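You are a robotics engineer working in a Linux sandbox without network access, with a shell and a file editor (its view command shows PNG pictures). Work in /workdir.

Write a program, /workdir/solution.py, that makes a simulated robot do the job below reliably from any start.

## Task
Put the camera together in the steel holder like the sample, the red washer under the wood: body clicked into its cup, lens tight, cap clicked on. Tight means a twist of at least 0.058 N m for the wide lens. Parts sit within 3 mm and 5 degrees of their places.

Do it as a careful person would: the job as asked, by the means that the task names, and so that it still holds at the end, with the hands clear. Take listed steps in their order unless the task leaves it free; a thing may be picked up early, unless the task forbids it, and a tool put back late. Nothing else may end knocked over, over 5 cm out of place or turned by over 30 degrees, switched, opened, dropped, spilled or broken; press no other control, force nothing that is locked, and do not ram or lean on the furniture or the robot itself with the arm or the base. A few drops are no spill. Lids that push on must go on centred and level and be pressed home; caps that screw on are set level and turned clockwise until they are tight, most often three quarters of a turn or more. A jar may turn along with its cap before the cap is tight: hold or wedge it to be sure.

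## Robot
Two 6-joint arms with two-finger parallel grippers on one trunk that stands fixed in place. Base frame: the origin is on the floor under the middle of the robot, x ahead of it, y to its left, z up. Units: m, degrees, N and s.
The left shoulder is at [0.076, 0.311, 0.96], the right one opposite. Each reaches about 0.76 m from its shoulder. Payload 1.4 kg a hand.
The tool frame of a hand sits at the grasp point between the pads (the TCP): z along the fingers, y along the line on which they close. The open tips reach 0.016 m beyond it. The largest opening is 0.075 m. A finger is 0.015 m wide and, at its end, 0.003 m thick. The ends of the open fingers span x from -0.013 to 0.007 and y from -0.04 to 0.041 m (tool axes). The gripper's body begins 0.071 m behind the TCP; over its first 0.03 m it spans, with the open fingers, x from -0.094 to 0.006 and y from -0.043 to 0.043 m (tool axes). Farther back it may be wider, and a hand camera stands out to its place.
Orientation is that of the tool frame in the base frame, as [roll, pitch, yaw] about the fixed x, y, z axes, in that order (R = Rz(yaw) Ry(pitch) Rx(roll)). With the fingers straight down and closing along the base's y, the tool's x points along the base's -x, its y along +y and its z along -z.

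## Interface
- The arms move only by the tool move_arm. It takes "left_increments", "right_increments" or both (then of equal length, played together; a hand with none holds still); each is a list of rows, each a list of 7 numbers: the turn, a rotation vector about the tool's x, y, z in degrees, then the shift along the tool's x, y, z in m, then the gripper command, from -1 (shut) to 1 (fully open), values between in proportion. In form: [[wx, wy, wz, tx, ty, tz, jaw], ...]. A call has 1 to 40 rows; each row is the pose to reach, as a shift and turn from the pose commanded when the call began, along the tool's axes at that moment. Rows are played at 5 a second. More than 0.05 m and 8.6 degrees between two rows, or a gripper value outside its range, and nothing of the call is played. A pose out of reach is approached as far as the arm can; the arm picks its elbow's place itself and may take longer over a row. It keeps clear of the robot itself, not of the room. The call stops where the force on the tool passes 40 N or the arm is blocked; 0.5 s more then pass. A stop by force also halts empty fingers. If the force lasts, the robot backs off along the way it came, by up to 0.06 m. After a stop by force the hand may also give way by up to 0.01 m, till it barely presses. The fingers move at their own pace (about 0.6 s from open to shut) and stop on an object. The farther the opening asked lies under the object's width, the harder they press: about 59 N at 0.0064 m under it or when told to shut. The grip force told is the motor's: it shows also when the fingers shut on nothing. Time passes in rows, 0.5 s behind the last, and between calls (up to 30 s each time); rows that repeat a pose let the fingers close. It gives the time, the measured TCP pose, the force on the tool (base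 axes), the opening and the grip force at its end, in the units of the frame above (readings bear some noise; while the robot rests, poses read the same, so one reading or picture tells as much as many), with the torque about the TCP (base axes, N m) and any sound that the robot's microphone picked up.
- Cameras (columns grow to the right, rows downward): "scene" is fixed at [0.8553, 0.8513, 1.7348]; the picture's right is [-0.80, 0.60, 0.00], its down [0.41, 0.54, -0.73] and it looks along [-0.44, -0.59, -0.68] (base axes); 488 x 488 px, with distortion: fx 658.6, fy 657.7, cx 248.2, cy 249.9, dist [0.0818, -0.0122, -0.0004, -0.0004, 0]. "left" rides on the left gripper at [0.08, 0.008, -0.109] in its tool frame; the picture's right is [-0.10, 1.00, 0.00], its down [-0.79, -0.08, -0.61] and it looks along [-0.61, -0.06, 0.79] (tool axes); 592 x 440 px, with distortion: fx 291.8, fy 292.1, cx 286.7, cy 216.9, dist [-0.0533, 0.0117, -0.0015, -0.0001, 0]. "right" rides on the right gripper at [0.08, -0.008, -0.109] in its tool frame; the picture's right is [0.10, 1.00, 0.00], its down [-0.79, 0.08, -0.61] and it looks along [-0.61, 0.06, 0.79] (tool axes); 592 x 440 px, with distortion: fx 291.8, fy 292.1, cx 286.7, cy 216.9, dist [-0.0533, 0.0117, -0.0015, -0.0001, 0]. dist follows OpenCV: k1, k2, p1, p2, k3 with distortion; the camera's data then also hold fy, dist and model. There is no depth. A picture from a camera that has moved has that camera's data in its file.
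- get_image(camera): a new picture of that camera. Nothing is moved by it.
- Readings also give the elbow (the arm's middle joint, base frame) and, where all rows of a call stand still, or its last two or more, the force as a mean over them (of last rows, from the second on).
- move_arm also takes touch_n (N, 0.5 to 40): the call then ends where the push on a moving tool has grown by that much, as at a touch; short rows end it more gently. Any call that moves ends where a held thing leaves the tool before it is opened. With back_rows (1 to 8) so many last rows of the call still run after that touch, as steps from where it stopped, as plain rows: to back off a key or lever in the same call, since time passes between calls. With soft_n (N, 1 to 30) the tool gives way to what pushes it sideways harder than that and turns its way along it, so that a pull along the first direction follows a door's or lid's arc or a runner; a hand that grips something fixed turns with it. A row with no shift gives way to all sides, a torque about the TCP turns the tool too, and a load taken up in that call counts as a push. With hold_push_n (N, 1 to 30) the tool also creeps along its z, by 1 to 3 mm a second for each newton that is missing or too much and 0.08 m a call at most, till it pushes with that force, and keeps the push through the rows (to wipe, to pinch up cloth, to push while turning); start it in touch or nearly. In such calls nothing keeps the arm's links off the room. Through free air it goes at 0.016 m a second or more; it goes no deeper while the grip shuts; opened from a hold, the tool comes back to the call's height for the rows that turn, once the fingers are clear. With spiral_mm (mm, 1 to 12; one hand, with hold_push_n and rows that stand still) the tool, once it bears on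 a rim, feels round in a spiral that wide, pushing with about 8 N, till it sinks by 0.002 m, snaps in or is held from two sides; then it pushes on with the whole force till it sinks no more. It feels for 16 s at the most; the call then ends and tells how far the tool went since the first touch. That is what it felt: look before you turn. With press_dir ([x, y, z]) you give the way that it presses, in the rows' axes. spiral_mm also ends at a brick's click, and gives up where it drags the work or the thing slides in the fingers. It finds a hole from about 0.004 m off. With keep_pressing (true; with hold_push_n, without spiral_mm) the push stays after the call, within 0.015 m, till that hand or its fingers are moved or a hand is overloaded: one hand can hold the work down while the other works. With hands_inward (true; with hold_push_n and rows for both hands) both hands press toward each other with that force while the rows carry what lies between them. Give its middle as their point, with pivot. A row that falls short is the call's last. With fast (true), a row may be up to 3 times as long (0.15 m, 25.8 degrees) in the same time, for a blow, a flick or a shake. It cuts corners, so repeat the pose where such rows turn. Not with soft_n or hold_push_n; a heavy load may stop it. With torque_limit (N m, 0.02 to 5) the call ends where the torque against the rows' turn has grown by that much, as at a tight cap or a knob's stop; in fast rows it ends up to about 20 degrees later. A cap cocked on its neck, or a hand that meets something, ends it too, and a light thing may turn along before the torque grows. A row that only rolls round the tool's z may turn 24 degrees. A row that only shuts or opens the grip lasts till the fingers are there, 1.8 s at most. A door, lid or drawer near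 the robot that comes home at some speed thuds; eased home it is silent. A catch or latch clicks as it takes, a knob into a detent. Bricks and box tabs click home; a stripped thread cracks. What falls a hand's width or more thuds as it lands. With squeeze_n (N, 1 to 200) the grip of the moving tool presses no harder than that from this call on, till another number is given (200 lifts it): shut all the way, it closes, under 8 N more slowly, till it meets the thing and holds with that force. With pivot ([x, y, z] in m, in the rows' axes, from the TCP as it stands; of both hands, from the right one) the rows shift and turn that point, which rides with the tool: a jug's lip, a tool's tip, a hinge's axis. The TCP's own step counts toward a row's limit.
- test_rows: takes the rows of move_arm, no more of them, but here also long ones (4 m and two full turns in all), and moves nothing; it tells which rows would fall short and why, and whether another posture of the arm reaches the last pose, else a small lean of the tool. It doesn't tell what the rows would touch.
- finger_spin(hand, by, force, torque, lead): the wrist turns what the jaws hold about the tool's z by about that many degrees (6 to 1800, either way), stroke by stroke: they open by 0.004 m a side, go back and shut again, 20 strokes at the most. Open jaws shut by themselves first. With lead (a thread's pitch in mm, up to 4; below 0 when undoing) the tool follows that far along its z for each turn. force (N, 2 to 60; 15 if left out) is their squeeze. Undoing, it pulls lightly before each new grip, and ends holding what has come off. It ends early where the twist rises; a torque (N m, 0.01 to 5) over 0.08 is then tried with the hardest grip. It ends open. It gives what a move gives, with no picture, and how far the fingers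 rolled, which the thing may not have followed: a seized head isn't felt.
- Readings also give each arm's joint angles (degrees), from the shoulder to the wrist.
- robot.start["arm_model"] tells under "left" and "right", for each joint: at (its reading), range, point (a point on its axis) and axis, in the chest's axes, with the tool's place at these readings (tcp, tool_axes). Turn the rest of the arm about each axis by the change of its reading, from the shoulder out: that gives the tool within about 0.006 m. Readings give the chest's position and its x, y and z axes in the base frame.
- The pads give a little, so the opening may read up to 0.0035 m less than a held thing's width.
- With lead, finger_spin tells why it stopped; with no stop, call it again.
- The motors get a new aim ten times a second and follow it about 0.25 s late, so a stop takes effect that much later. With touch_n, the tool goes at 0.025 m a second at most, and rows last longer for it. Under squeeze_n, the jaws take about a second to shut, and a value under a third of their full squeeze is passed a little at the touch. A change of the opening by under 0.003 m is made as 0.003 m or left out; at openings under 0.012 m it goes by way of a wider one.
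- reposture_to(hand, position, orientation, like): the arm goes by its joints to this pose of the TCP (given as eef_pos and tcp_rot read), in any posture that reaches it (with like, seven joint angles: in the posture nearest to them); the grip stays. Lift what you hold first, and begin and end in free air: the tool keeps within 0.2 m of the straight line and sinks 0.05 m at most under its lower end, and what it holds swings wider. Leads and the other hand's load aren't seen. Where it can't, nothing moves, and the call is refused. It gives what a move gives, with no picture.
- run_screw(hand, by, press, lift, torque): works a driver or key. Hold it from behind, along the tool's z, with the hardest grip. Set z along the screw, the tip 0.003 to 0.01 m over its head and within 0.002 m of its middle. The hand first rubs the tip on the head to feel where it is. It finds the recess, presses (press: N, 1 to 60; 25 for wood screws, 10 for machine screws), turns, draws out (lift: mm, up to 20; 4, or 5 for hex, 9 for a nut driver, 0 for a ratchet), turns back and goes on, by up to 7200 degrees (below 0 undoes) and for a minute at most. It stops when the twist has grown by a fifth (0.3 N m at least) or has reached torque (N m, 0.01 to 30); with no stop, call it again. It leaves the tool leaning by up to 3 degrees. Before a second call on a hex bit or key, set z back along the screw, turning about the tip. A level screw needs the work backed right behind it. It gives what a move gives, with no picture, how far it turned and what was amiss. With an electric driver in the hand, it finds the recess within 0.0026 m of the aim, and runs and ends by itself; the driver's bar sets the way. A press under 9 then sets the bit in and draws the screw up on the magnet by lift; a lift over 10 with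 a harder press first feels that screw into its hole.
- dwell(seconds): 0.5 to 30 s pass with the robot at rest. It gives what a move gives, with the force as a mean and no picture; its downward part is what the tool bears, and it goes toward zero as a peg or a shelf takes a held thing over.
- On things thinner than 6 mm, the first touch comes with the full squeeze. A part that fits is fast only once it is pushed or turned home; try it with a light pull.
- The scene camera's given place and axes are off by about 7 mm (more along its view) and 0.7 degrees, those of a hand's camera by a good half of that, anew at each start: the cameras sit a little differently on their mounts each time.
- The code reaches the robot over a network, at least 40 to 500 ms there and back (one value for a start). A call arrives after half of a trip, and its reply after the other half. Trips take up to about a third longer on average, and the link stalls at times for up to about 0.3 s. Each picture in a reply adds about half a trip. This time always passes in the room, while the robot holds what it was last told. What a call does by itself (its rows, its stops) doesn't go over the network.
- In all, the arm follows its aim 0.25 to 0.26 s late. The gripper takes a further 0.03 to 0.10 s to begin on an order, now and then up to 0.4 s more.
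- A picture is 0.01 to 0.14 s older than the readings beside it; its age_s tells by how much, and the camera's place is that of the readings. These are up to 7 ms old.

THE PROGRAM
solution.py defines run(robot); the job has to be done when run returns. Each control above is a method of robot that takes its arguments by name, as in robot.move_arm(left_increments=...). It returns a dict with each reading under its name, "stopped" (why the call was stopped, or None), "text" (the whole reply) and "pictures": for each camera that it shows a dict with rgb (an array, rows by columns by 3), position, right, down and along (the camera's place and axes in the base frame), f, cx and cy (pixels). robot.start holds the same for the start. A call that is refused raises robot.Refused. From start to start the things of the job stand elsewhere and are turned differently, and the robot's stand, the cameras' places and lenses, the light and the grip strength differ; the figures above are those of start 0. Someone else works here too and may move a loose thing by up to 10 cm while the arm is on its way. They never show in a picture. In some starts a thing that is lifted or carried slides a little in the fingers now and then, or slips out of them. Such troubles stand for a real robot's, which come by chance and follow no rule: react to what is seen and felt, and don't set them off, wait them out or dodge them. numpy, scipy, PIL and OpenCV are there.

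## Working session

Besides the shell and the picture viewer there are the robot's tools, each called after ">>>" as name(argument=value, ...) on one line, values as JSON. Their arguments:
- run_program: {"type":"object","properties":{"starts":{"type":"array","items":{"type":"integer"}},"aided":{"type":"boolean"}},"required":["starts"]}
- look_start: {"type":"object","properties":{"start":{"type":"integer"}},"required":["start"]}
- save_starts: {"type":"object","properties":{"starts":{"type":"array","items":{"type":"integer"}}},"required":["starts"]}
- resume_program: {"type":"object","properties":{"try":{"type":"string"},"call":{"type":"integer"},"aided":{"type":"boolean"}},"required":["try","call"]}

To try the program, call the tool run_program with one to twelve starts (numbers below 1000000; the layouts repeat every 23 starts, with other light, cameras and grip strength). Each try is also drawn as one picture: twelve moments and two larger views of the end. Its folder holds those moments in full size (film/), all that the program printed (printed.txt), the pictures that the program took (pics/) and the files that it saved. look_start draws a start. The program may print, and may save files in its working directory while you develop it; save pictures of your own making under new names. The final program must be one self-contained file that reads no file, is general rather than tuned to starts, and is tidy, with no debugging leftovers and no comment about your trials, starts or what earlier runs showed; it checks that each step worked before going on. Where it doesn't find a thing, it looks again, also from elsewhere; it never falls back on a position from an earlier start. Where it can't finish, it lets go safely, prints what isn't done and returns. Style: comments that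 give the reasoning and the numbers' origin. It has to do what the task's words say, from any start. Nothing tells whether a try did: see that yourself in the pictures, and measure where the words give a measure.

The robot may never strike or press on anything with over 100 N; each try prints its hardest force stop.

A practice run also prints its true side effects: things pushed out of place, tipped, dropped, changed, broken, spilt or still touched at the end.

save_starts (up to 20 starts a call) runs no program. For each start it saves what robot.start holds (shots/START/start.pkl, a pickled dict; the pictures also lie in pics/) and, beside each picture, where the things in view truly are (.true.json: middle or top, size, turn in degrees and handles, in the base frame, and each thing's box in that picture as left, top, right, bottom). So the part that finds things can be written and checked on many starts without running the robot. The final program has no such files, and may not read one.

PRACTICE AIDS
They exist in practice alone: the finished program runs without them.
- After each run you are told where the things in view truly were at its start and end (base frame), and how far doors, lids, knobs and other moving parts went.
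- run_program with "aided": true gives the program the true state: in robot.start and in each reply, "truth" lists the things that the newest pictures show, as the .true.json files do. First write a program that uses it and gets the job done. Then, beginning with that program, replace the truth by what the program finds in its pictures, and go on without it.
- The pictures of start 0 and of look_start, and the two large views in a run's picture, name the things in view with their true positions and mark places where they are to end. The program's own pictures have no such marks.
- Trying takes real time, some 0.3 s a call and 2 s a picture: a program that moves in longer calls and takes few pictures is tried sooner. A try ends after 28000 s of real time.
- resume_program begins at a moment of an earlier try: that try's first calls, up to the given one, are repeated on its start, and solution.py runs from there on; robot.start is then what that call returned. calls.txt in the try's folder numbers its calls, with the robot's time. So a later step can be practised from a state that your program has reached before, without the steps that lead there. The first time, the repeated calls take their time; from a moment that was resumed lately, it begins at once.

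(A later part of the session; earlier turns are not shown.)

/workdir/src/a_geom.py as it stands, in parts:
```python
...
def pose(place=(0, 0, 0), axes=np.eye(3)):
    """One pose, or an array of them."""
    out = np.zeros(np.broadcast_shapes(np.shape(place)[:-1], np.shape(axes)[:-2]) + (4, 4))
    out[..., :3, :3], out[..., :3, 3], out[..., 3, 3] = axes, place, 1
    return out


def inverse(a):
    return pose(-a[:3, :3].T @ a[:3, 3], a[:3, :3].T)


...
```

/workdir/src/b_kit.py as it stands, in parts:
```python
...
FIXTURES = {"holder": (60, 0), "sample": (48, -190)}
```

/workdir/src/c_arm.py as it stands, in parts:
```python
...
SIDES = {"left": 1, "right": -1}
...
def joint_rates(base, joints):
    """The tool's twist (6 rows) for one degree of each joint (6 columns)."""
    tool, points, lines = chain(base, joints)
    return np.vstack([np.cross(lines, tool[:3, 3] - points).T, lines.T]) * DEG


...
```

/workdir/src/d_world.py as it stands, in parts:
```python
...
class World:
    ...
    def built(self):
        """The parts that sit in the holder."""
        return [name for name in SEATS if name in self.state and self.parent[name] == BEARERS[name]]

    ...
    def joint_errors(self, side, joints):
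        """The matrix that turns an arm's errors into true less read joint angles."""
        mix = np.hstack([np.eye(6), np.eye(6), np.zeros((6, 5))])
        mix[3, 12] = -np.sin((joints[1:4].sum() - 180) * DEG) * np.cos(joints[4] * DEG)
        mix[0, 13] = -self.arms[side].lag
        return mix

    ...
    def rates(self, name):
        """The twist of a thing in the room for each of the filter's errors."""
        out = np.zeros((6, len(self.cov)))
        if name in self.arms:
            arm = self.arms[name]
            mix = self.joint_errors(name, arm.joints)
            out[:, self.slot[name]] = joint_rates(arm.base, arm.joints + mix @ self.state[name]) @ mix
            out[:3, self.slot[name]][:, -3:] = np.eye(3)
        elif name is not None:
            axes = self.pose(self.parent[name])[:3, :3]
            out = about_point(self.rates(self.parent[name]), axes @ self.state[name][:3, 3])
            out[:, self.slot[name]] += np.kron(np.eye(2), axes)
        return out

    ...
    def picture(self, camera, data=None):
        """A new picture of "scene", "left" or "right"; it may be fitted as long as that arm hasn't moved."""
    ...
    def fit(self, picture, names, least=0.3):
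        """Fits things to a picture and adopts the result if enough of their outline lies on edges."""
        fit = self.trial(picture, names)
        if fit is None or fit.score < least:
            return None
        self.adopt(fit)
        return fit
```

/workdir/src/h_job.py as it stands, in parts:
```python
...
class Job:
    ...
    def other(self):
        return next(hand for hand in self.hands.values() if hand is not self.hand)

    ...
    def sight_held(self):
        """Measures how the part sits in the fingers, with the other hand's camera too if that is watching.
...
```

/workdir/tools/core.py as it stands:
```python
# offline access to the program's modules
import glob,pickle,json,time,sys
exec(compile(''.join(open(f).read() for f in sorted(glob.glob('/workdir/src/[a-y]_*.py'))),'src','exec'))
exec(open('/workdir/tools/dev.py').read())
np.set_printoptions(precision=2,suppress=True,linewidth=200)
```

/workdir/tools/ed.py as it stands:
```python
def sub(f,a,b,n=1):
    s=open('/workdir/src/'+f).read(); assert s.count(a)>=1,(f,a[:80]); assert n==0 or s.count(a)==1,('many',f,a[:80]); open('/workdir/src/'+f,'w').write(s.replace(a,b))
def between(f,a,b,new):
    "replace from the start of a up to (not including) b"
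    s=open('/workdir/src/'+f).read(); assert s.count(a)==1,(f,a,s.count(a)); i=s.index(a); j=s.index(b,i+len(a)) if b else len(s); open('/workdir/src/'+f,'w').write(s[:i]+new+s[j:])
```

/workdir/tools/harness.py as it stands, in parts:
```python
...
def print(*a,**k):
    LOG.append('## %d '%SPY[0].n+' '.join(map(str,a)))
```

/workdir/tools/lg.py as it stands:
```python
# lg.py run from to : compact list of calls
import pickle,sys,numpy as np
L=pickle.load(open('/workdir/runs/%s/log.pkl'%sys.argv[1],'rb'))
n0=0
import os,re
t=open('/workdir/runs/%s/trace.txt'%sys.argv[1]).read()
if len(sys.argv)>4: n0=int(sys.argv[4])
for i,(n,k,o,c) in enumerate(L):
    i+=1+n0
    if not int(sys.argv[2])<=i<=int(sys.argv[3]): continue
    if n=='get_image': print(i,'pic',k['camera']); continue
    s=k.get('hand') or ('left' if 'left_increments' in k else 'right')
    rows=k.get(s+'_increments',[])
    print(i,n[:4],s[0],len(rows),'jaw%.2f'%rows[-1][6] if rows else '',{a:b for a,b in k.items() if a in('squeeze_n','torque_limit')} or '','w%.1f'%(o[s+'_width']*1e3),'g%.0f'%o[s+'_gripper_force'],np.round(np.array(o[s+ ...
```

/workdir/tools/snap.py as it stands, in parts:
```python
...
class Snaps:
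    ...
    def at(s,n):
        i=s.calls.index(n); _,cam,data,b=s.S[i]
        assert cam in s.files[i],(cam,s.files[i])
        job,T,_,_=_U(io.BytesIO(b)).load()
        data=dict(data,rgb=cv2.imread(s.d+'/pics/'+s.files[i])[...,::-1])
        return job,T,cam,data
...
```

View /workdir/view/a.png

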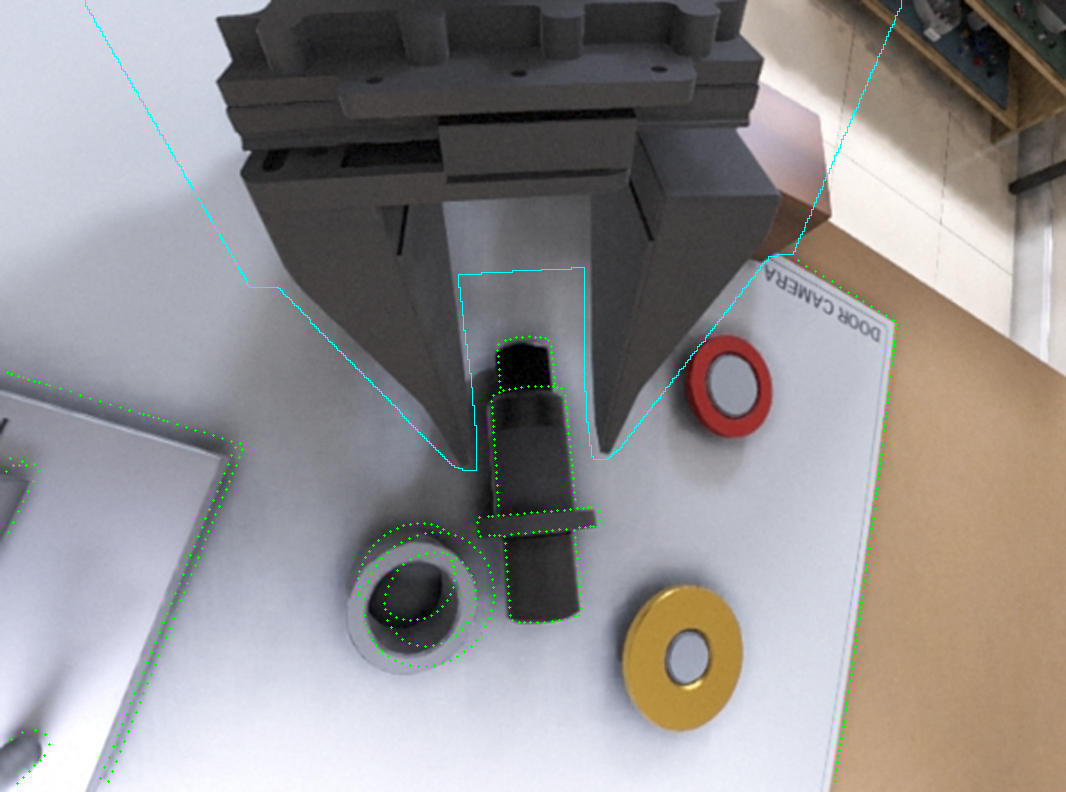

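```bash
cd /workdir; export OMP_NUM_THREADS=1; cat > /tmp/a.py <<'E'
exec(open('/workdir/tools/snap.py').read())
np.set_printoptions(precision=1,suppress=True,linewidth=200)
S=Snaps(sys.argv[1]); side=sys.argv[2]
for n in S.calls:
    if not int(sys.argv[3])<=n<=int(sys.argv[4]): continue
    job,T,cam,data=S.at(n); w=job.world
    if cam!=side: continue
    w.robot=SimpleNamespace(get_image=lambda camera:{'pictures':{camera:data}})
    pic=w.picture(cam); h=job.hands[cam]
    if not h.held and h.arm.width>0.036: w.fit(pic,[cam],0.45)
    f=w.fit(pic,['board',*FIXTURES,*w.built()])
    e=lambda k:(w.pose(k)[:3,3]-T[k][:3,3])*1e3
    print(n,w.state[side][:6],w.state[side][-3:]*1e3,'hold',e('holder'),'s%.2f'%f.score if f else None,' '.join('%s%d:%.2f'%(k[:2],f.points[k],f.support[k]) for k in f.points if f.points[k]) if f else '')
E
python3 /tmp/a.py 031_start7 left 0 135; python3 /tmp/a.py 031_start7 right 0 40; python3 tools/lg.py 031_start7 92 97
```

```text
5 [-0.1 -0.8  0.1  0.2  0.3 -1.4] [ 2.5 -2.1 -3. ] hold [ 3.   1.1 -0. ] s0.66 bo359:0.63 ho89:0.75 sa57:0.76
7 [ 0.3  0.2  0.4 -0.9  0.2 -2. ] [-1.  -3.3  2.3] hold [ 2.  -0.2 -0. ] s0.71 bo206:0.81 ho220:0.68 sa108:0.70
28 [ 0.3  0.5  0.4 -0.9  0.1 -1.9] [-2.4 -2.8  4.7] hold [ 0.9  0.7 -0.4] s0.72 bo80:0.83 ho225:0.70 sa96:0.73
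32 [ 0.3  0.4  0.5 -0.9  0.1 -1.9] [-1.9 -2.5  4.6] hold [ 1.   0.7 -0.4] s0.72 bo81:0.83 ho226:0.70 sa96:0.75
38 [ 0.3  0.4  0.4 -0.8  0.1 -1.9] [-1.7 -2.3  4.3] hold [ 1.1  0.7 -0.4] s0.71 bo79:0.83 ho229:0.69 sa97:0.76
41 [ 0.2  0.4  0.3 -0.7  0.1 -2. ] [-1.6 -2.1  3.8] hold [ 1.1  0.6 -0.4] s0.71 bo79:0.83 ho230:0.69 sa96:0.76
44 [ 0.2  0.4  0.1 -0.5  0.1 -2. ] [-1.4 -1.9  2.9] hold [ 1.2  0.5 -0.4] s0.71 bo82:0.83 ho229:0.68 sa85:0.77
50 [ 0.2  0.3 -0.3 -0.   0.  -2. ] [-1.2 -1.7  0.8] hold [ 1.3  0.3 -0.4] s0.69 bo79:0.82 ho207:0.69 sa64:0.73
58 [ 0.2  0.2 -1.2  1.  -0.  -2.1] [-0.4 -1.6 -4.2] hold [ 1.8  0.  -0.3] s0.68 bo77:0.81 ho204:0.69 sa65:0.72
66 [ 0.2 -0.1 -2.7  2.9 -0.  -2.2] [  1.   -1.5 -13.2] hold [ 2.7 -0.3 -0.3] s0.69 bo81:0.82 ho204:0.70 sa64:0.73
74 [ 0.2 -0.4 -4.1  4.5 -0.1 -2.4] [  2.1  -1.6 -21. ] hold [ 3.6 -0.5 -0.2] s0.70 bo79:0.83 ho205:0.70 sa67:0.74
82 [ 0.2 -0.4 -4.8  5.3 -0.1 -2.4] [  2.3  -1.7 -24.2] hold [ 3.9 -0.5 -0.2] s0.71 bo80:0.83 ho203:0.70 sa67:0.72
85 [ 0.2 -0.4 -5.   5.6 -0.1 -2.5] [  2.3  -1.8 -25.3] hold [ 4.  -0.5 -0.2] s0.71 bo80:0.83 ho192:0.68 sa63:0.73
94 [ 0.2 -0.2 -5.   5.5 -0.2 -2.3] [  2.   -1.4 -24.6] hold [ 3.5 -1.3 -0.3] s0.48 bo206:0.54 ho202:0.54
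96 [ 0.3 -0.  -5.2  5.6 -0.1 -2.2] [  1.7  -1.7 -24.2] hold [ 3.6 -1.6 -0.3] s0.50 bo221:0.50 ho140:0.57
98 [ 0.3  0.  -5.2  5.6 -0.  -2.2] [  1.6  -2.  -23.9] hold [ 3.9 -1.7 -0.3] s0.51 bo224:0.51 ho130:0.56
107 [ 0.3  0.2 -5.4  5.7 -0.1 -2.1] [  1.1  -1.4 -23.6] hold [ 3.9 -1.9 -0.3] s0.51 bo212:0.60 ho216:0.58
11 [ 0.1 -0.7  0.1  0.1 -0.8  2.3] [ 1.4  3.8 -3.8] hold [ 1.5 -0.9 -0.1] s0.58 bo175:0.72 ho237:0.59 sa182:0.49
13 [-0.3  0.   0.1 -0.8 -0.2  3. ] [-2.3  4.3  1.3] hold [ 1.1  0.3 -0.2] s0.64 bo264:0.72 ho97:0.53 sa216:0.68
15 [-0.5  0.4  0.5 -1.2 -0.1  3.5] [-2.8  4.9  4.4] hold [ 0.6  1.  -0.3] s0.76 bo102:0.83
17 [-0.5  0.5  0.6 -1.4 -0.   3.6] [-3.2  4.7  5.1] hold [ 0.5  1.  -0.3] s0.76 bo97:0.82
19 [-0.6  0.5  0.7 -1.4 -0.   3.6] [-2.9  5.   5.2] hold [ 0.4  1.2 -0.3] s0.75 bo81:0.82
23 [-0.6  0.5  0.7 -1.5 -0.   3.6] [-2.8  4.9  5.5] hold [ 0.4  1.2 -0.3] s0.78 bo98:0.84
27 [-0.4  0.3  0.1 -0.7  0.   3.5] [-1.9  4.   1.8] hold [ 0.5  1.  -0.3] s0.72 bo149:0.81 ho359:0.72 sa73:0.69
31 [-0.4  0.3  0.1 -0.6  0.   3.5] [-1.9  3.9  1.8] hold [ 0.9  0.9 -0.4] s0.73 bo163:0.77 ho394:0.74 sa76:0.68
37 [-0.4  0.3  0.  -0.6 -0.   3.5] [-1.9  3.9  1.7] hold [ 1.   0.7 -0.4] s0.73 bo156:0.79 ho393:0.73 sa74:0.69
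40 [-0.4  0.3 -0.  -0.5  0.   3.5] [-1.8  3.8  1.5] hold [ 1.1  0.7 -0.4] s0.73 bo155:0.79 ho397:0.73 sa78:0.68
92 move l 23 jaw-0.04  w36.0 g0 [514.8  23.9 835.3] [34.3, 52.7, 0.0, 61.9, 51.8, 84.6, -84.9] 
93 move l 23 jaw-0.04  w36.0 g0 [474.9  28.4 817.4] [48.6, 59.4, 0.0, 65.8, 60.8, 126.2, -110.7] 
94 pic left
95 move l 13 jaw-0.04  w36.0 g0 [478.1  36.7 799.9] [47.6, 60.1, 0.0, 68.6, 56.8, 126.2, -112.1] 
96 pic left
97 move l 12 jaw-0.04  w36.0 g1 [479.8  36.7 794.8] [47.5, 60.4, 0.0, 69.6, 54.8, 126.5, -112.9] 
```

```bash
cd /workdir; export OMP_NUM_THREADS=1; cat > tools/t7.py <<'E'
# t7.py RUN from to : replay all sight_held picture pairs of a stretch with ONE persistent world
exec(open('/workdir/tools/snap.py').read())
np.set_printoptions(precision=1,suppress=True,linewidth=200)
acc=[]
def trace(k,n,*a): acc[:]=a
S=Snaps(sys.argv[1]); J=None
for n in S.calls:
    if not int(sys.argv[2])<=n<=int(sys.argv[3]): continue
    job,T,cam,data=S.at(n); h=job.hand
    if not h.held or cam!=h.side or job.other().parked or n+1 not in S.calls: continue
    _,T2,cam2,data2=S.at(n+1)
    if cam2==cam: continue
    if J is None: J=job
    for s in SIDES: J.world.arms[s].__dict__.update(job.world.arms[s].__dict__)
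    D={cam:data,cam2:data2}; w=J.world; w.robot=SimpleNamespace(get_image=lambda camera:{'pictures':{camera:D[camera]}})
    try: J.sight_held()
    except Lost as e: print(n,e); continue
    e=inverse(w.pose('holder'))@w.pose(h.held); r=inverse(T2['holder'])@T2[h.held]
    print(n+1,w.state[cam2][:6],w.state[cam2][-3:]*1e3,w.state[cam][:6],'err',(e-r)[:3,3]*1e3,' '.join('%.2f'%a.worth for a in acc))
E
python3 tools/t7.py 031_start7 27 85 | tail -4
python3 - <<'E'
exec(open('/workdir/tools/ed.py').read())
sub('/workdir/src/d_world.py','''            arm = self.arms[name]
            mix = self.joint_errors(name, arm.joints)
            out[:, self.slot[name]] = joint_rates(arm.base, arm.joints + mix @ self.state[name]) @ mix
''','''            # Taken at the readings: rates that followed the estimate would feign knowledge of an arm at rest.
            arm = self.arms[name]
            out[:, self.slot[name]] = joint_rates(arm.base, arm.joints) @ self.joint_errors(name, arm.joints)
''')
E
python3 tools/t7.py 031_start7 27 85
```

```text
66 [ 0.2 -0.1 -2.7  2.9 -0.  -2.2] [  1.   -1.5 -13.2] [-0.6  0.5  0.2 -0.9 -0.1  3.5] err [-0.9  0.7  0.6] 1.49 1.39
74 [ 0.2 -0.4 -4.1  4.5 -0.1 -2.4] [  2.1  -1.6 -21. ] [-0.7  0.5  0.2 -0.9 -0.1  3.5] err [-0.9  0.5  1.1] 1.51 1.41
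82 [ 0.2 -0.4 -4.8  5.3 -0.1 -2.4] [  2.3  -1.7 -24.2] [-0.8  0.5  0.3 -1.  -0.1  3.5] err [-0.8  0.1  0.7] 1.50 1.40
85 [ 0.2 -0.4 -5.   5.6 -0.1 -2.5] [  2.4  -1.8 -25.3] [-0.8  0.6  0.2 -1.  -0.1  3.5] err [-0.1  0.5  1. ] 1.53 1.44
28 [ 0.3  0.4  0.5 -0.9  0.1 -1.9] [-1.9 -2.6  4.7] [-0.4  0.3  0.  -0.6 -0.   3.5] err [1.4 0.1 0.1] 2.93 2.76 2.76
32 [ 0.3  0.4  0.4 -0.9  0.1 -1.9] [-1.9 -2.5  4.6] [-0.4  0.3  0.  -0.6 -0.   3.5] err [-0.4 -0.4  1.1] 2.98 2.79 2.79
38 [ 0.3  0.4  0.4 -0.8  0.1 -1.9] [-1.8 -2.3  4.3] [-0.4  0.3 -0.  -0.5 -0.   3.5] err [0.6 0.2 0.9] 2.99 2.79 2.79
41 [ 0.3  0.4  0.3 -0.7  0.1 -2. ] [-1.6 -2.1  3.8] [-0.4  0.3 -0.  -0.5 -0.   3.5] err [-0.2  0.1  0.1] 2.95 2.77 2.76
44 [ 0.2  0.4  0.1 -0.5  0.1 -2. ] [-1.4 -1.9  2.9] [-0.4  0.3 -0.  -0.5 -0.   3.5] err [-0.3 -0.3  0.3] 2.91 2.71 2.51
50 [ 0.2  0.3 -0.3 -0.   0.  -2. ] [-1.2 -1.7  0.8] [-0.5  0.4  0.1 -0.8 -0.   3.5] err [-0.9  0.4  0.3] 1.50 1.41
58 [ 0.2  0.2 -1.2  1.  -0.  -2.1] [-0.4 -1.6 -4.2] [-0.5  0.5  0.2 -0.9 -0.1  3.5] err [-1.  -0.4  0.6] 1.51 1.41
66 [ 0.2 -0.1 -2.7  2.9 -0.  -2.2] [  1.   -1.5 -13.2] [-0.6  0.5  0.2 -0.9 -0.1  3.5] err [-0.9  0.7  0.6] 1.49 1.39
74 [ 0.2 -0.4 -4.1  4.5 -0.1 -2.4] [  2.1  -1.6 -21. ] [-0.7  0.5  0.2 -0.9 -0.1  3.5] err [-0.9  0.5  1.1] 1.51 1.41
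82 [ 0.2 -0.4 -4.8  5.3 -0.1 -2.4] [  2.3  -1.7 -24.2] [-0.8  0.5  0.3 -1.  -0.1  3.5] err [-0.8  0.1  0.7] 1.50 1.40
85 [ 0.2 -0.4 -5.   5.6 -0.1 -2.5] [  2.4  -1.8 -25.3] [-0.8  0.6  0.2 -1.  -0.1  3.5] err [-0.1  0.5  1. ] 1.53 1.44Traceback (most recent call last):
  File "<stdin>", line 2, in <module>
  File "<string>", line 2, in sub
FileNotFoundError: [Errno 2] No such file or directory: '/workdir/src//workdir/src/d_world.py'
```

```bash
cd /workdir; export OMP_NUM_THREADS=1; cat tools/ed.py; python3 - <<'E'
exec(open('/workdir/tools/ed.py').read())
sub('d_world.py','''            arm = self.arms[name]
            mix = self.joint_errors(name, arm.joints)
            out[:, self.slot[name]] = joint_rates(arm.base, arm.joints + mix @ self.state[name]) @ mix
''','''            # Taken at the readings: rates that followed the estimate would feign knowledge of an arm at rest.
            arm = self.arms[name]
            out[:, self.slot[name]] = joint_rates(arm.base, arm.joints) @ self.joint_errors(name, arm.joints)
''')
E
python3 tools/t7.py 031_start7 27 85
```

```text
def sub(f,a,b,n=1):
    s=open('/workdir/src/'+f).read(); assert s.count(a)>=1,(f,a[:80]); assert n==0 or s.count(a)==1,('many',f,a[:80]); open('/workdir/src/'+f,'w').write(s.replace(a,b))
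def between(f,a,b,new):
    "replace from the start of a up to (not including) b"
    s=open('/workdir/src/'+f).read(); assert s.count(a)==1,(f,a,s.count(a)); i=s.index(a); j=s.index(b,i+len(a)) if b else len(s); open('/workdir/src/'+f,'w').write(s[:i]+new+s[j:])
28 [ 0.3  0.4  0.5 -0.9  0.1 -1.9] [-1.8 -2.5  4.4] [-0.5  0.4  0.2 -0.8 -0.   3.5] err [1.4 0.1 0.1] 2.93 2.76 2.75
32 [ 0.3  0.4  0.4 -0.8  0.1 -1.9] [-1.7 -2.3  4.5] [-0.5  0.4  0.2 -0.8  0.   3.5] err [-0.4 -0.4  1.1] 2.98 2.79 2.79
38 [ 0.2  0.4  0.4 -0.8  0.1 -1.9] [-1.6 -2.   4.6] [-0.5  0.4  0.1 -0.7 -0.   3.5] err [0.6 0.2 0.9] 2.99 2.79 2.79
41 [ 0.2  0.4  0.4 -0.8  0.1 -2. ] [-1.5 -1.8  4.6] [-0.5  0.4  0.1 -0.7 -0.   3.5] err [-0.2  0.1  0.1] 2.95 2.76 2.76
44 [ 0.2  0.4  0.4 -0.8  0.  -2. ] [-1.4 -1.7  4.7] [-0.5  0.4  0.1 -0.7 -0.   3.5] err [-0.3 -0.3  0.3] 2.91 2.71 2.52
50 [ 0.2  0.5  0.4 -0.8  0.  -2. ] [-1.5 -1.5  4.8] [-0.5  0.5  0.2 -0.9 -0.   3.5] err [-1.   0.4  0.3] 1.50 1.41
58 [ 0.1  0.5  0.4 -0.8 -0.  -2. ] [-1.4 -1.3  4.8] [-0.5  0.5  0.3 -1.  -0.   3.5] err [-1.  -0.4  0.6] 1.51 1.41
66 [ 0.1  0.5  0.4 -0.8 -0.  -2.1] [-1.3 -1.1  4.8] [-0.5  0.6  0.3 -1.1 -0.1  3.5] err [-0.8  0.7  0.6] 1.50 1.39
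74 [ 0.1  0.5  0.4 -0.8 -0.  -2.1] [-1.3 -0.9  4.9] [-0.5  0.6  0.3 -1.1 -0.1  3.5] err [-0.9  0.5  1.1] 1.51 1.41
82 [ 0.1  0.5  0.4 -0.8 -0.1 -2.1] [-1.2 -0.8  4.8] [-0.6  0.6  0.3 -1.1 -0.1  3.5] err [-0.8  0.1  0.7] 1.50 1.40
85 [ 0.1  0.5  0.4 -0.8 -0.1 -2.1] [-1.1 -0.6  4.8] [-0.6  0.6  0.3 -1.1 -0.1  3.5] err [-0.1  0.5  1. ] 1.54 1.44
```

```bash
cd /workdir; export OMP_NUM_THREADS=1; python3 tools/t7.py 031_start7 235 253 | cut -c1-5,80-;  python3 tools/t7.py 031_start7 273 345 | cut -c1-5,80-; sed -n '/^class Outline/,/^def likely_twists/p' src/a_geom.py
```

```text
236 [.2  3.1] err [1.7 0.2 0.1] 2.61 2.40 2.44
239 [.2  3.1] err [ 1.1  0.1 -0.7] 2.56 2.32 2.53
248 [.2  3.1] err [ 5.2  1.7 -2.4] 1.77 1.98 1.98
253 [.2  3.1] err [ 6.   2.3 -3.2] 2.12 1.88 1.85
274 [.2  3.1] err [0.8 0.7 0.2] 2.69 2.51 2.57
277 [.2  3.1] err [ 1.  -0.  -0.2] 2.72 2.51 2.54
280 [.2  3.1] err [ 0.6  0.7 -0.6] 2.69 2.47 2.55
283 [.2  3.1] err [ 1.   0.2 -0.3] 2.62 2.43 2.55
287 [.2  3.1] err [ 0.8  0.3 -0.6] 2.60 2.31 2.63
293 [.2  3.1] err [ 1.   0.1 -0.6] 2.48 2.22 2.70
300 [.2  3.1] err [ 2.3  0.8 -1.1] 2.29 2.11 2.03
308 [.2  3.1] err [ 3.5  1.6 -1.8] 2.33 2.09 2.01
315 [.2  3.1] err [ 4.3  2.2 -1.8] 2.18 2.01 1.96
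318 [.2  3.1] err [ 4.2  2.  -1.7] 2.15 1.90 2.07
321 [.2  3.1] err [ 4.6  2.2 -1.9] 2.14 1.89 2.00
324 [.2  3.1] err [ 4.9  2.3 -1.8] 2.17 1.95 2.23
327 [.2  3.1] err [ 4.5  2.5 -2. ] 2.22 2.02 1.97
330 [.2  3.1] err [ 5.1  2.9 -2.4] 2.16 1.91 1.99
333 [.2  3.1] err [ 5.4  2.5 -1.8] 2.12 1.88 2.06
336 [.2  3.1] err [ 5.9  2.7 -2.3] 2.17 1.98 2.11
342 [.2  3.1] err [ 6.   2.6 -2. ] 2.14 1.99 1.97
345 [.2  3.1] err [ 6.3  3.  -3. ] 2.07 1.90 2.04
class Outline:
    """The visible edge points of some things in one picture, with the colour step expected at each."""

    def __init__(self, picture, camera, scene, names, spacing=3.5):
        eye, back = camera[:3, 3], inverse(camera)
        points, tangents, source = [np.zeros((0, 3))], [np.zeros((0, 3))], [np.zeros(0, int)]
        for i, (name, solid, frame) in enumerate(scene):
            if name in names and solid.traced:
                away = np.linalg.norm(frame[:3, 3] - eye)
                p, t = solid.edges(carry(inverse(frame), eye), spacing * away / picture.focal[0])
                points.append(carry(frame, p))
                tangents.append(t @ frame[:3, :3].T)
                source.append(np.full(len(p), i))
        points, tangents, source = np.vstack(points), np.vstack(tangents), np.concatenate(source)
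        keep = picture.shows(carry(back, points))
        points, tangents, source = points[keep], tangents[keep], source[keep]
        away = np.linalg.norm(points - eye, axis=1)
        rays = unit(points - eye)
        across = np.cross(rays, tangents)
        # Rays 1.5 px to either side tell the two materials, and whether something in front comes too near.
        aside = unit(across) * 1.5 / picture.focal[0]
        depth, index = cast(scene, eye, unit(np.vstack([rays, rays - aside, rays + aside])))
        depth, index = depth.reshape(3, -1), index.reshape(3, -1)
        keep = ((depth[0] > away - 0.7 * MM) & (np.linalg.norm(across, axis=1) > 0.25)
                & ((depth[1:] > away - 8 * MM) | (index[1:] == source)).all(0) & (index[1:] == source).any(0))
        # Edges that fall together in the picture count once, or a fit would gain by tipping a ring edge-on.
        shown = np.flatnonzero(keep)
        for i, j in shown[cKDTree(picture.project(carry(back, points[shown]))).query_pairs(0.55 * spacing, output_type="ndarray")]:
            keep[j] &= not keep[i]
        paints = np.array([PAINT_INDEX[solid.paint] for _, solid, _ in scene] + [PAINT_INDEX["table"]])
        first, second = paints[index[1:, keep]]
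        self.points, self.source = points[keep], source[keep]
        self.owner = np.array([scene[i][0] for i in self.source], str)
        self.mix, self.signed = EDGE_MIX[first, second], EDGE_SIGNED[first, second]
        self.pixels = picture.project(carry(back, self.points))
        along = unit(picture.project(carry(back, self.points + 1e-4 * tangents[keep])) - self.pixels)
        normals = np.c_[-along[:, 1], along[:, 0]]
        beside = picture.project(carry(back, self.points + 0.1 * aside[keep])) - self.pixels
        self.normals = normals * np.sign((normals * beside).sum(1))[:, None]

    def thinned(self, count):
        out = copy.copy(self)
        out.kept = np.unique(np.linspace(0, len(self.pixels) - 1, count).astype(int))
        out.pixels, out.normals, out.mix, out.signed = (a[out.kept] for a in (self.pixels, self.normals, self.mix, self.signed))
        return out

    def steps(self, picture, pixels, half=1.0):
        """Strength (grey levels a pixel) of the expected step at pixels[point, trial]."""
        offset = half * self.normals[:, None]
        rise = ((picture.sample(pixels + offset) - picture.sample(pixels - offset)) * self.mix[:, None]).sum(2)
        return np.where(self.signed[:, None], rise, np.abs(rise)) / (2 * half)

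    def search(self, picture, reach):
        """Each point's three strongest steps within reach px along its normal: offsets and weights."""
        offsets = np.arange(-reach - 1, reach + 1.01, 0.5)
        strength = self.steps(picture, self.pixels[:, None] + offsets[:, None] * self.normals[:, None])
        before, here, after = strength[:, :-2], strength[:, 1:-1], strength[:, 2:]
        peak = np.where((here > before) & (here >= after), here, 0)
        best = np.argsort(-peak, axis=1)[:, :3]
        before, here, after, peak = (np.take_along_axis(a, best, 1) for a in (before, here, after, peak))
        fine = np.clip((after - before) / (2 * np.maximum(2 * here - before - after, 1e-6)), -0.5, 0.5)
        # Grain makes steps of about one grey level a pixel; from six on a step is surely an edge.
        weight = np.clip((peak - 1.2) / 5, 0, 1) * (peak / np.maximum(peak.max(1, keepdims=True), 1e-6)).clip(0) ** 0.5
        return offsets[best + 1] + 0.5 * fine, weight


# ---------------------------------------------------------------- the hand as its camera sees it
# A finger's outline in tool axes (mm; y counts outward from the pad), triangulated from pictures at several
# openings: the pad's slanting far edge up to the tip, and the back of the straight near edge.
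FINGER_FAR = np.array([(-42.2, 2.0, -26.4), (-31.9, 1.1, -14.9), (-24.1, 0.45, -6.6), (-16.6, 0.1, 2.2),
                       (-10.65, 0.05, 9.15), (-6.9, 0.05, 13.0), (-5.1, 0, 14.9), (-1.0, 0, 15.6), (3.5, 0, 15.6)])
FINGER_NEAR = np.array([(6.25, 3.2, 10.95), (6.2, 4.95, 2.45), (6.25, 6.8, -7.85), (6.5, 8.0, -13.45),
                        (6.5, 10.1, -18.65), (6.4, 14.5, -29.65), (6.45, 19.4, -41.15), (6.3, 22.2, -47.75)])
FINGER_ROOT = np.array([(6.5, 26, -53), (6.5, 26, -64), (6.5, 0, -64), (-61, 3, -48), (-61, 26, -53), (6.2, 0, 15.7)])


def both_fingers(points, width):
    return [points * MM * [1, side, 1] + [0, side * width / 2, 0] for side in (-1, 1)]


def gripper_mask(picture, tool, width, own):
    """The pixels that a gripper covers, with a rim of 3 px (2 px if it is the other hand's, and far). tool is its pose in the camera's frame."""
    half = max(0.046, width / 2 + 0.027)
    body = np.array(list(itertools.product((-0.094, 0.009), np.linspace(-half, half, 5), (-0.053, -0.12 if own else -0.2))))
    stalk = np.array(list(itertools.product((0, 0.1), (-0.025, 0.025), (-0.09, -0.135))))
    mask = np.zeros_like(picture.hidden)
    for points in both_fingers(np.vstack([FINGER_FAR, FINGER_NEAR, FINGER_ROOT]), width) + [body] + [stalk] * (not own):
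        local = carry(tool, points)
        if own or local[:, 2].min() > 0.02:
            cv2.fillConvexPoly(mask, cv2.convexHull(np.round(picture.project(local)).astype(np.int32)), 1)
    return cv2.dilate(mask, np.ones((7, 7) if own else (5, 5), np.uint8))


class FingerOutline(Outline):
    """The outlines of a hand's two fingers, which are darker than nearly all that lies behind them."""

    def __init__(self, picture, camera, side, tool, width):
        points, ahead, inner = [], [], []
        for line in (FINGER_FAR, FINGER_NEAR):
            run = np.r_[0, np.cumsum(np.linalg.norm(np.diff(line, axis=0), axis=1))]
            steps = np.arange(0, run[-1] - 0.2, 1.0)
            here, later = (np.stack([np.interp(steps + d, run, c) for c in line.T], 1) for d in (0, 0.1))
            points += both_fingers(here, width)
            ahead += both_fingers(later, width)
            inner += both_fingers(np.tile([0, 5, -20.0], (len(here), 1)), width)
        self.points = carry(tool, np.vstack(points))
        self.owner = np.full(len(self.points), side)
        self.pixels, later, inner = (picture.project(carry(inverse(camera) @ tool, np.vstack(p)))
                                     for p in (points, ahead, inner))
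        along = unit(later - self.pixels)
        normals = np.c_[-along[:, 1], along[:, 0]]
        self.normals = normals * np.sign((normals * (self.pixels - inner)).sum(1))[:, None]
        self.mix, self.signed = np.tile(unit([3, 1, 0]), (len(along), 1)), np.ones(len(along), bool)


def pixel_rates(picture, camera, points):
    """How fast each point's pixel moves as the point moves: [point, pixel axis, base axis] in px/m."""
    local = carry(inverse(camera), points)
    here = picture.project(local)
    return np.stack([picture.project(local + step * 1e-5) - here for step in camera[:3, :3]], 2) / 1e-5


def likely_twists(picture, outline, rates, spread, count):
```

```bash
cd /workdir; sed -n '1,/^class Outline/p' src/a_geom.py; sed -n '/^def likely_twists/,$p' src/a_geom.py
```

```text
import contextlib
import copy
import itertools
from types import SimpleNamespace

import cv2
import numpy as np
from scipy.spatial import cKDTree
from scipy.spatial.transform import Rotation

MM = 0.001
DEG = np.pi / 180
UP = np.array([0.0, 0.0, 1.0])


# ---------------------------------------------------------------- poses
# A pose is a 4 x 4 matrix. A twist is a shift and a rotation vector (base axes) about a pose's own origin.

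def turn(vector):
    """Rotation matrix of a rotation vector in radians."""
    return cv2.Rodrigues(np.asarray(vector, float))[0]


def turn_of(matrix):
    return Rotation.from_matrix(matrix).as_rotvec()


def about_z(degrees):
    return turn([0, 0, degrees * DEG])


def about_y(degrees):
    return turn([0, degrees * DEG, 0])


def pose(place=(0, 0, 0), axes=np.eye(3)):
    """One pose, or an array of them."""
    out = np.zeros(np.broadcast_shapes(np.shape(place)[:-1], np.shape(axes)[:-2]) + (4, 4))
    out[..., :3, :3], out[..., :3, 3], out[..., 3, 3] = axes, place, 1
    return out


def inverse(a):
    return pose(-a[:3, :3].T @ a[:3, 3], a[:3, :3].T)


def carry(a, points):
    return np.asarray(points, float) @ a[:3, :3].T + a[:3, 3]


def shifted(a, by):
    return pose(a[..., :3, 3] + by, a[..., :3, :3])


def twisted(a, twist):
    return pose(a[:3, 3] + twist[:3], turn(twist[3:]) @ a[:3, :3])


def twist_between(a, b):
    return np.r_[b[:3, 3] - a[:3, 3], turn_of(b[:3, :3] @ a[:3, :3].T)]


def unit(v):
    v = np.asarray(v, float)
    return v / np.maximum(np.linalg.norm(v, axis=-1, keepdims=True), 1e-12)


def cross_matrix(v):
    return np.array([[0, -v[2], v[1]], [v[2], 0, -v[0]], [-v[1], v[0], 0]])


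def heading(v):
    return np.arctan2(v[1], v[0]) / DEG


def wrapped(degrees, period=360):
    return (degrees + period / 2) % period - period / 2


def angle_between(a, b):
    return np.arccos(np.clip(unit(a) @ unit(b), -1, 1)) / DEG


# ---------------------------------------------------------------- shapes

class Solid:
    """A box or a cylinder along z, perhaps with flats and a bore. Sizes are given in mm."""

    def __init__(self, paint, z0, z1, r=0, hx=0, hy=0, bore=0, at=(0, 0), frame=np.eye(4), traced=True):
        self.paint, self.traced = paint, traced
        self.r, self.bore = r * MM, bore * MM
        self.low = np.array([-(hx or r), -(hy or r), z0]) * MM
        self.high = np.array([hx or r, hy or r, z1]) * MM
        self.frame = frame @ pose([at[0] * MM, at[1] * MM, 0])
        self.corners = np.array(list(itertools.product(*zip(self.low, self.high))))
        self.hull = self.edges(np.zeros(3), self.r / 3)[0] if r else self.corners

    def hit(self, eye, rays):
        """How far each ray (own frame) goes before it enters the solid; inf where it misses."""
        with np.errstate(divide="ignore", invalid="ignore"):
            a, b = (self.low - eye) / rays, (self.high - eye) / rays
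            near, far = np.minimum(a, b).max(1), np.maximum(a, b).min(1)
            square = rays[:, 0] ** 2 + rays[:, 1] ** 2
            middle = -(rays[:, :2] @ eye[:2]) / square
            miss = eye[:2] @ eye[:2] - middle ** 2 * square
            if self.r:
                half = np.sqrt((self.r ** 2 - miss) / square)
                near, far = np.maximum(near, middle - half), np.minimum(far, middle + half)
            if self.bore:
                half = np.sqrt((self.bore ** 2 - miss) / square)
                near = np.where(np.abs(near - middle) < half, middle + half, near)
            return np.where((near < far) & (near > 0), near, np.inf)

    def distance(self, points):
        """Distance of points (own frame) from the solid, with its bore taken as filled."""
        out = np.maximum(self.low - points, points - self.high)
        if self.r:
            out[:, 0] = np.maximum(np.hypot(points[:, 0], points[:, 1]) - self.r, out[:, 1])
            out[:, 1] = -1
        return np.linalg.norm(np.maximum(out, 0), axis=1) + np.minimum(out.max(1), 0)

    def edges(self, eye, spacing):
        """Points and tangents on the edges and on the outline as seen from eye (own frame)."""
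        points, tangents = [], []

        def line(a, b):
            a, b = np.array(a), np.array(b)
            count = int(np.clip(np.linalg.norm(b - a) / spacing, 1, 110))
            points.append(a + np.outer((np.arange(count) + 0.5) / count, b - a))
            tangents.append(np.tile(unit(b - a), (count, 1)))

        def circle(radius, z):
            count = int(np.clip(2 * np.pi * radius / spacing, 8, 90))
            angle = np.arange(count) * 2 * np.pi / count
            cos, sin = np.cos(angle), np.sin(angle)
            flat = np.abs(radius * sin) > self.high[1]
            points.append(np.c_[radius * cos, np.clip(radius * sin, self.low[1], self.high[1]), np.full(count, z)])
            tangents.append(unit(np.c_[-sin, np.where(flat, 0, cos), np.zeros(count)]))

        (x0, y0, z0), (x1, y1, z1) = self.low, self.high
        if self.r:
            circle(self.r, z0)
            circle(self.r, z1)
            away = np.hypot(eye[0], eye[1])
            if away > self.r:
                for side in (-1, 1):
                    angle = np.arctan2(eye[1], eye[0]) + side * np.arccos(self.r / away)
                    x, y = self.r * np.cos(angle), self.r * np.sin(angle)
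                    if abs(y) <= y1:
                        line((x, y, z0), (x, y, z1))
        else:
            ring = [(x0, y0), (x1, y0), (x1, y1), (x0, y1)]
            for a, b in zip(ring, ring[1:] + ring[:1]):
                line((*a, z0), (*b, z0))
                line((*a, z1), (*b, z1))
                line((*a, z0), (*a, z1))
        if self.bore:
            circle(self.bore, z0)
            circle(self.bore, z1)
        return np.vstack(points), np.vstack(tangents)


# Typical colours (red, green, blue) of the materials. Only the sense of their differences is used.
PAINTS = {"dark": (50, 50, 53), "black": (10, 10, 10), "steel": (140, 140, 145), "white": (170, 170, 175),
          "table": (170, 125, 90), "wood": (115, 68, 45), "pale": (150, 115, 70), "blue": (45, 75, 155),
          "red": (150, 28, 28), "brass": (185, 135, 40)}
PAINT_INDEX = {name: i for i, name in enumerate(PAINTS)}
# Rows: brightness, red against blue, green against both.
OPPONENT = np.array([[1 / 3, 1 / 3, 1 / 3], [1, 0, -1], [-0.5, 1, -0.5]])


def edge_filters():
    """For each pair of paints the mix of channels that rises from the first to the second, and whether its
    sign can be trusted: between like materials only the light decides which side is brighter."""
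    colours = np.array(list(PAINTS.values()), float) @ OPPONENT.T
    count = len(colours)
    mix, signed = np.zeros((count, count, 3)), np.zeros((count, count), bool)
    for i in range(count):
        for j in range(count):
            step = colours[j] - colours[i]
            dim = min(colours[i, 0], colours[j, 0]) < 80
            step[0] *= (1.0 if abs(step[0]) > 35 else 0.0) if dim else 0.0
            signed[i, j] = np.linalg.norm(step) > 30
            mix[i, j] = unit(step * [1.5, 1, 1]) if signed[i, j] else (1, 0, 0)
    return mix, signed


EDGE_MIX, EDGE_SIGNED = edge_filters()


class Picture:
    """A picture with its lens. The camera's frame is x right, y down, z along the view."""

    def __init__(self, data):
        self.rgb = np.asarray(data["rgb"])
        self.height, self.width = self.rgb.shape[:2]
        self.focal = np.array([data["f"], data.get("fy", data["f"])], float)
        self.centre = np.array([data["cx"], data["cy"]], float)
        self.dist = np.array(data.get("dist", np.zeros(5)), float)
        axes = np.array([data["right"], data["down"], data["along"]], float).T
        self.read = pose(data["position"], Rotation.from_matrix(axes).as_matrix())
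        self.channels = cv2.GaussianBlur((self.rgb @ OPPONENT.T).astype(np.float32), (0, 0), 0.7)
        self.hidden, self.shares = np.zeros((self.height, self.width), np.uint8), None

    def project(self, local):
        """Pixels of points in the camera's frame."""
        k1, k2, p1, p2, k3 = self.dist
        x, y = np.clip(local[:, :2] / np.maximum(local[:, 2:], 1e-3), -3, 3).T
        r2 = x * x + y * y
        gain = 1 + r2 * (k1 + r2 * (k2 + r2 * k3))
        return np.c_[x * gain + 2 * p1 * x * y + p2 * (r2 + 2 * x * x),
                     y * gain + 2 * p2 * x * y + p1 * (r2 + 2 * y * y)] * self.focal + self.centre

    def rays(self, pixels):
        lens = np.array([[self.focal[0], 0, self.centre[0]], [0, self.focal[1], self.centre[1]], [0, 0, 1]])
        flat = cv2.undistortPoints(np.asarray(pixels, float).reshape(-1, 1, 2), lens, self.dist)[:, 0]
        return unit(np.c_[flat, np.ones(len(flat))])

    def shows(self, local, margin=3):
        """Which points (camera frame) fall into the picture and beside the gripper."""
        pixels = self.project(local)
        inside = ((local[:, 2] > 0.02) & (np.abs(local[:, :2]).max(1) < 1.5 * local[:, 2]) & (pixels >= margin).all(1)
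                  & (pixels < [self.width - 1 - margin, self.height - 1 - margin]).all(1))
        u, v = np.round(pixels[inside]).astype(int).T
        inside[inside] = self.hidden[v, u] == 0
        return inside

    def sample(self, pixels, image=None):
        pixels = np.asarray(pixels, np.float32)
        return cv2.remap(self.channels if image is None else image, pixels[..., 0], pixels[..., 1],
                         cv2.INTER_LINEAR, borderMode=cv2.BORDER_REPLICATE)


def cast(scene, eye, rays):
    """Distance and index of the first solid on each ray. scene lists (name, solid, the solid's pose)."""
    depth, index = np.full(len(rays), np.inf), np.full(len(rays), -1)
    for i, (_, solid, frame) in enumerate(scene):
        towards = carry(frame, (solid.low + solid.high) / 2) - eye
        reach = np.linalg.norm(solid.high - solid.low) / 2
        near = np.flatnonzero(towards @ towards - (rays @ towards) ** 2 < reach ** 2)
        if len(near):
            far = solid.hit((eye - frame[:3, 3]) @ frame[:3, :3], rays[near] @ frame[:3, :3])
            first = far < depth[near]
            depth[near[first]], index[near[first]] = far[first], i
    return depth, index


class Outline:
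def likely_twists(picture, outline, rates, spread, count):
    """Draws twists from their prior (covariance spread) and keeps the few distinct ones that lay most of the
    outline on steps of the expected colour. rates turns a twist into pixel shifts. Also gives the px searched by."""
    size = np.sqrt(np.einsum("nim,mk,nik->n", rates, spread, rates).mean())
    if size < 2:
        return np.zeros((1, len(spread))), 2.0
    stride = np.clip(size / 4, 2, 6)
    some = outline.thinned(250)
    rates = rates[some.kept]
    root, random = np.linalg.cholesky(spread), np.random.default_rng(0)
    draws = 1.2 * random.standard_normal((1500, len(spread)))
    for scatter in (1.0 * stride / size, 0.6 * stride / size, 0):
        shifts = np.einsum("nim,km->nki", rates, draws @ root.T, optimize=True)
        strength = some.steps(picture, some.pixels[:, None] + shifts, stride) * stride
        score = np.clip((strength - 2) / 10, 0, 1).mean(0) - 0.002 * (draws ** 2).sum(1)
        best = []
        while len(best) < (8 if scatter else count) and score.max() > -np.inf:
            best.append(np.argmax(score))
            score[np.sqrt(((shifts - shifts[:, best[-1:]]) ** 2).sum(2).mean(0)) < 1.5 * stride] = -np.inf
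        draws = draws[best]
        if scatter:
            draws = np.vstack([draws, np.repeat(draws, 80, 0) + scatter * random.standard_normal((80 * len(draws), len(spread)))])
    return draws @ root.T, stride


def matched(offsets, weights, moved, sigma):
    """Soft choice among each point's steps, given how far the fit has moved the point: target and trust."""
    near = weights * np.exp(-0.5 * ((offsets - moved[:, None]) / sigma) ** 2)
    total = near.sum(1)
    return (near * offsets).sum(1) / np.maximum(total, 1e-9), total / (total + 0.15) * np.minimum(weights.max(1), 1)
```

```bash
cd /workdir; export OMP_NUM_THREADS=1; cat > tools/t8.py <<'E'
# t8.py part RUN... : replay sight_held with one persistent world per stretch of holding; error statistics
exec(open('/workdir/tools/snap.py').read())
np.set_printoptions(precision=1,suppress=True,linewidth=200)
acc=[]
def trace(k,n,*a): acc[:]=a
part=sys.argv[1]; ALL=[]
for run in [a for a in sys.argv[2:] if a[0]!='-']:
    S=Snaps(run); J=None; E=[]; last=None
    tr=[l.split() for l in open(S.d+'/trace.txt')]
    want={int(l[0])-1 for l in tr if len(l)>2 and l[1]=='held' and l[2]==part}; breaks=[int(l[0]) for l in tr if len(l)>2 and l[1]=='watch']
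    for n in S.calls:
        if n not in want or n+1 not in S.calls: continue
        job,T,cam,data=S.at(n); h=job.hand
        if not h.held or cam!=h.side or job.other().parked: continue
        _,T2,cam2,data2=S.at(n+1)
        if cam2==cam: continue
        k=sum(b<=n for b in breaks)
        if k!=last: J=job; last=k
        for s in SIDES: J.world.arms[s].__dict__.update(job.world.arms[s].__dict__)
        D={cam:data,cam2:data2}; w=J.world; w.robot=SimpleNamespace(get_image=lambda camera:{'pictures':{camera:D[camera]}})
        try: J.sight_held()
        except Lost as e: print(n,e); continue
        e=inverse(w.pose('holder'))@w.pose(h.held); r=inverse(T2['holder'])@T2[h.held]; E.append((e-r)[:3,3]*1e3)
        if '-v' in sys.argv: print('  ',n+1,E[-1],' '.join('%.2f'%a.worth for a in acc))
    if E: E=np.array(E); ALL.append(E); print(run,len(E),'mean',E.mean(0),'sd',E.std(0),'max %.1f'%np.abs(E).max())
E=np.vstack(ALL); print(part,len(E),'rms',np.sqrt((E**2).mean(0)).round(2).tolist())
E
R=$(cd runs; ls -d 03[01]_start*); (python3 tools/t8.py washer $R > /tmp/w0.txt &  python3 tools/t8.py plate $R > /tmp/p0.txt; wait); cat /tmp/w0.txt /tmp/p0.txt
```

```text
030_start18 14 mean [ 0.1 -0.4  0.3] sd [0.4 0.3 0.3] max 0.9
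030_start2 7 mean [-0.1  0.1  0.2] sd [0.3 0.3 0.2] max 0.7
030_start8 7 mean [-0.1 -0.5  0.4] sd [0.3 0.4 0.2] max 0.9
031_start21 12 mean [-0.7  0.1  0.1] sd [0.4 0.4 0.3] max 1.2
031_start4 7 mean [-0.7 -0.1  0.3] sd [0.3 0.3 0.2] max 1.1
031_start6 7 mean [-0.4  0.2  0.5] sd [0.2 0.3 0.3] max 1.0
031_start7 32 mean [ 2.3  1.  -0.8] sd [2.5 1.3 1.2] max 6.3
washer 86 rms [2.09, 1.04, 0.97]
030_start18 4 mean [0.1 0.1 0.5] sd [0.1 0.3 0.2] max 0.8
030_start2 3 mean [-0.  -0.2  0.3] sd [0.5 0.3 0.2] max 0.6
030_start8 5 mean [-0.  -0.5  0. ] sd [0.4 0.6 1.3] max 2.5
031_start21 4 mean [-0.2 -0.9  0.5] sd [0.2 0.3 0.2] max 1.2
031_start4 4 mean [-0.7  0.2  0.4] sd [0.1 0.3 0.1] max 0.9
031_start6 4 mean [0.1 0.6 0.9] sd [0.3 0.1 0.1] max 1.1
031_start7 21 mean [ 3.5  4.5 -0.6] sd [2.8 3.8 0.7] max 10.2
plate 45 rms [3.08, 4.02, 0.85]
```

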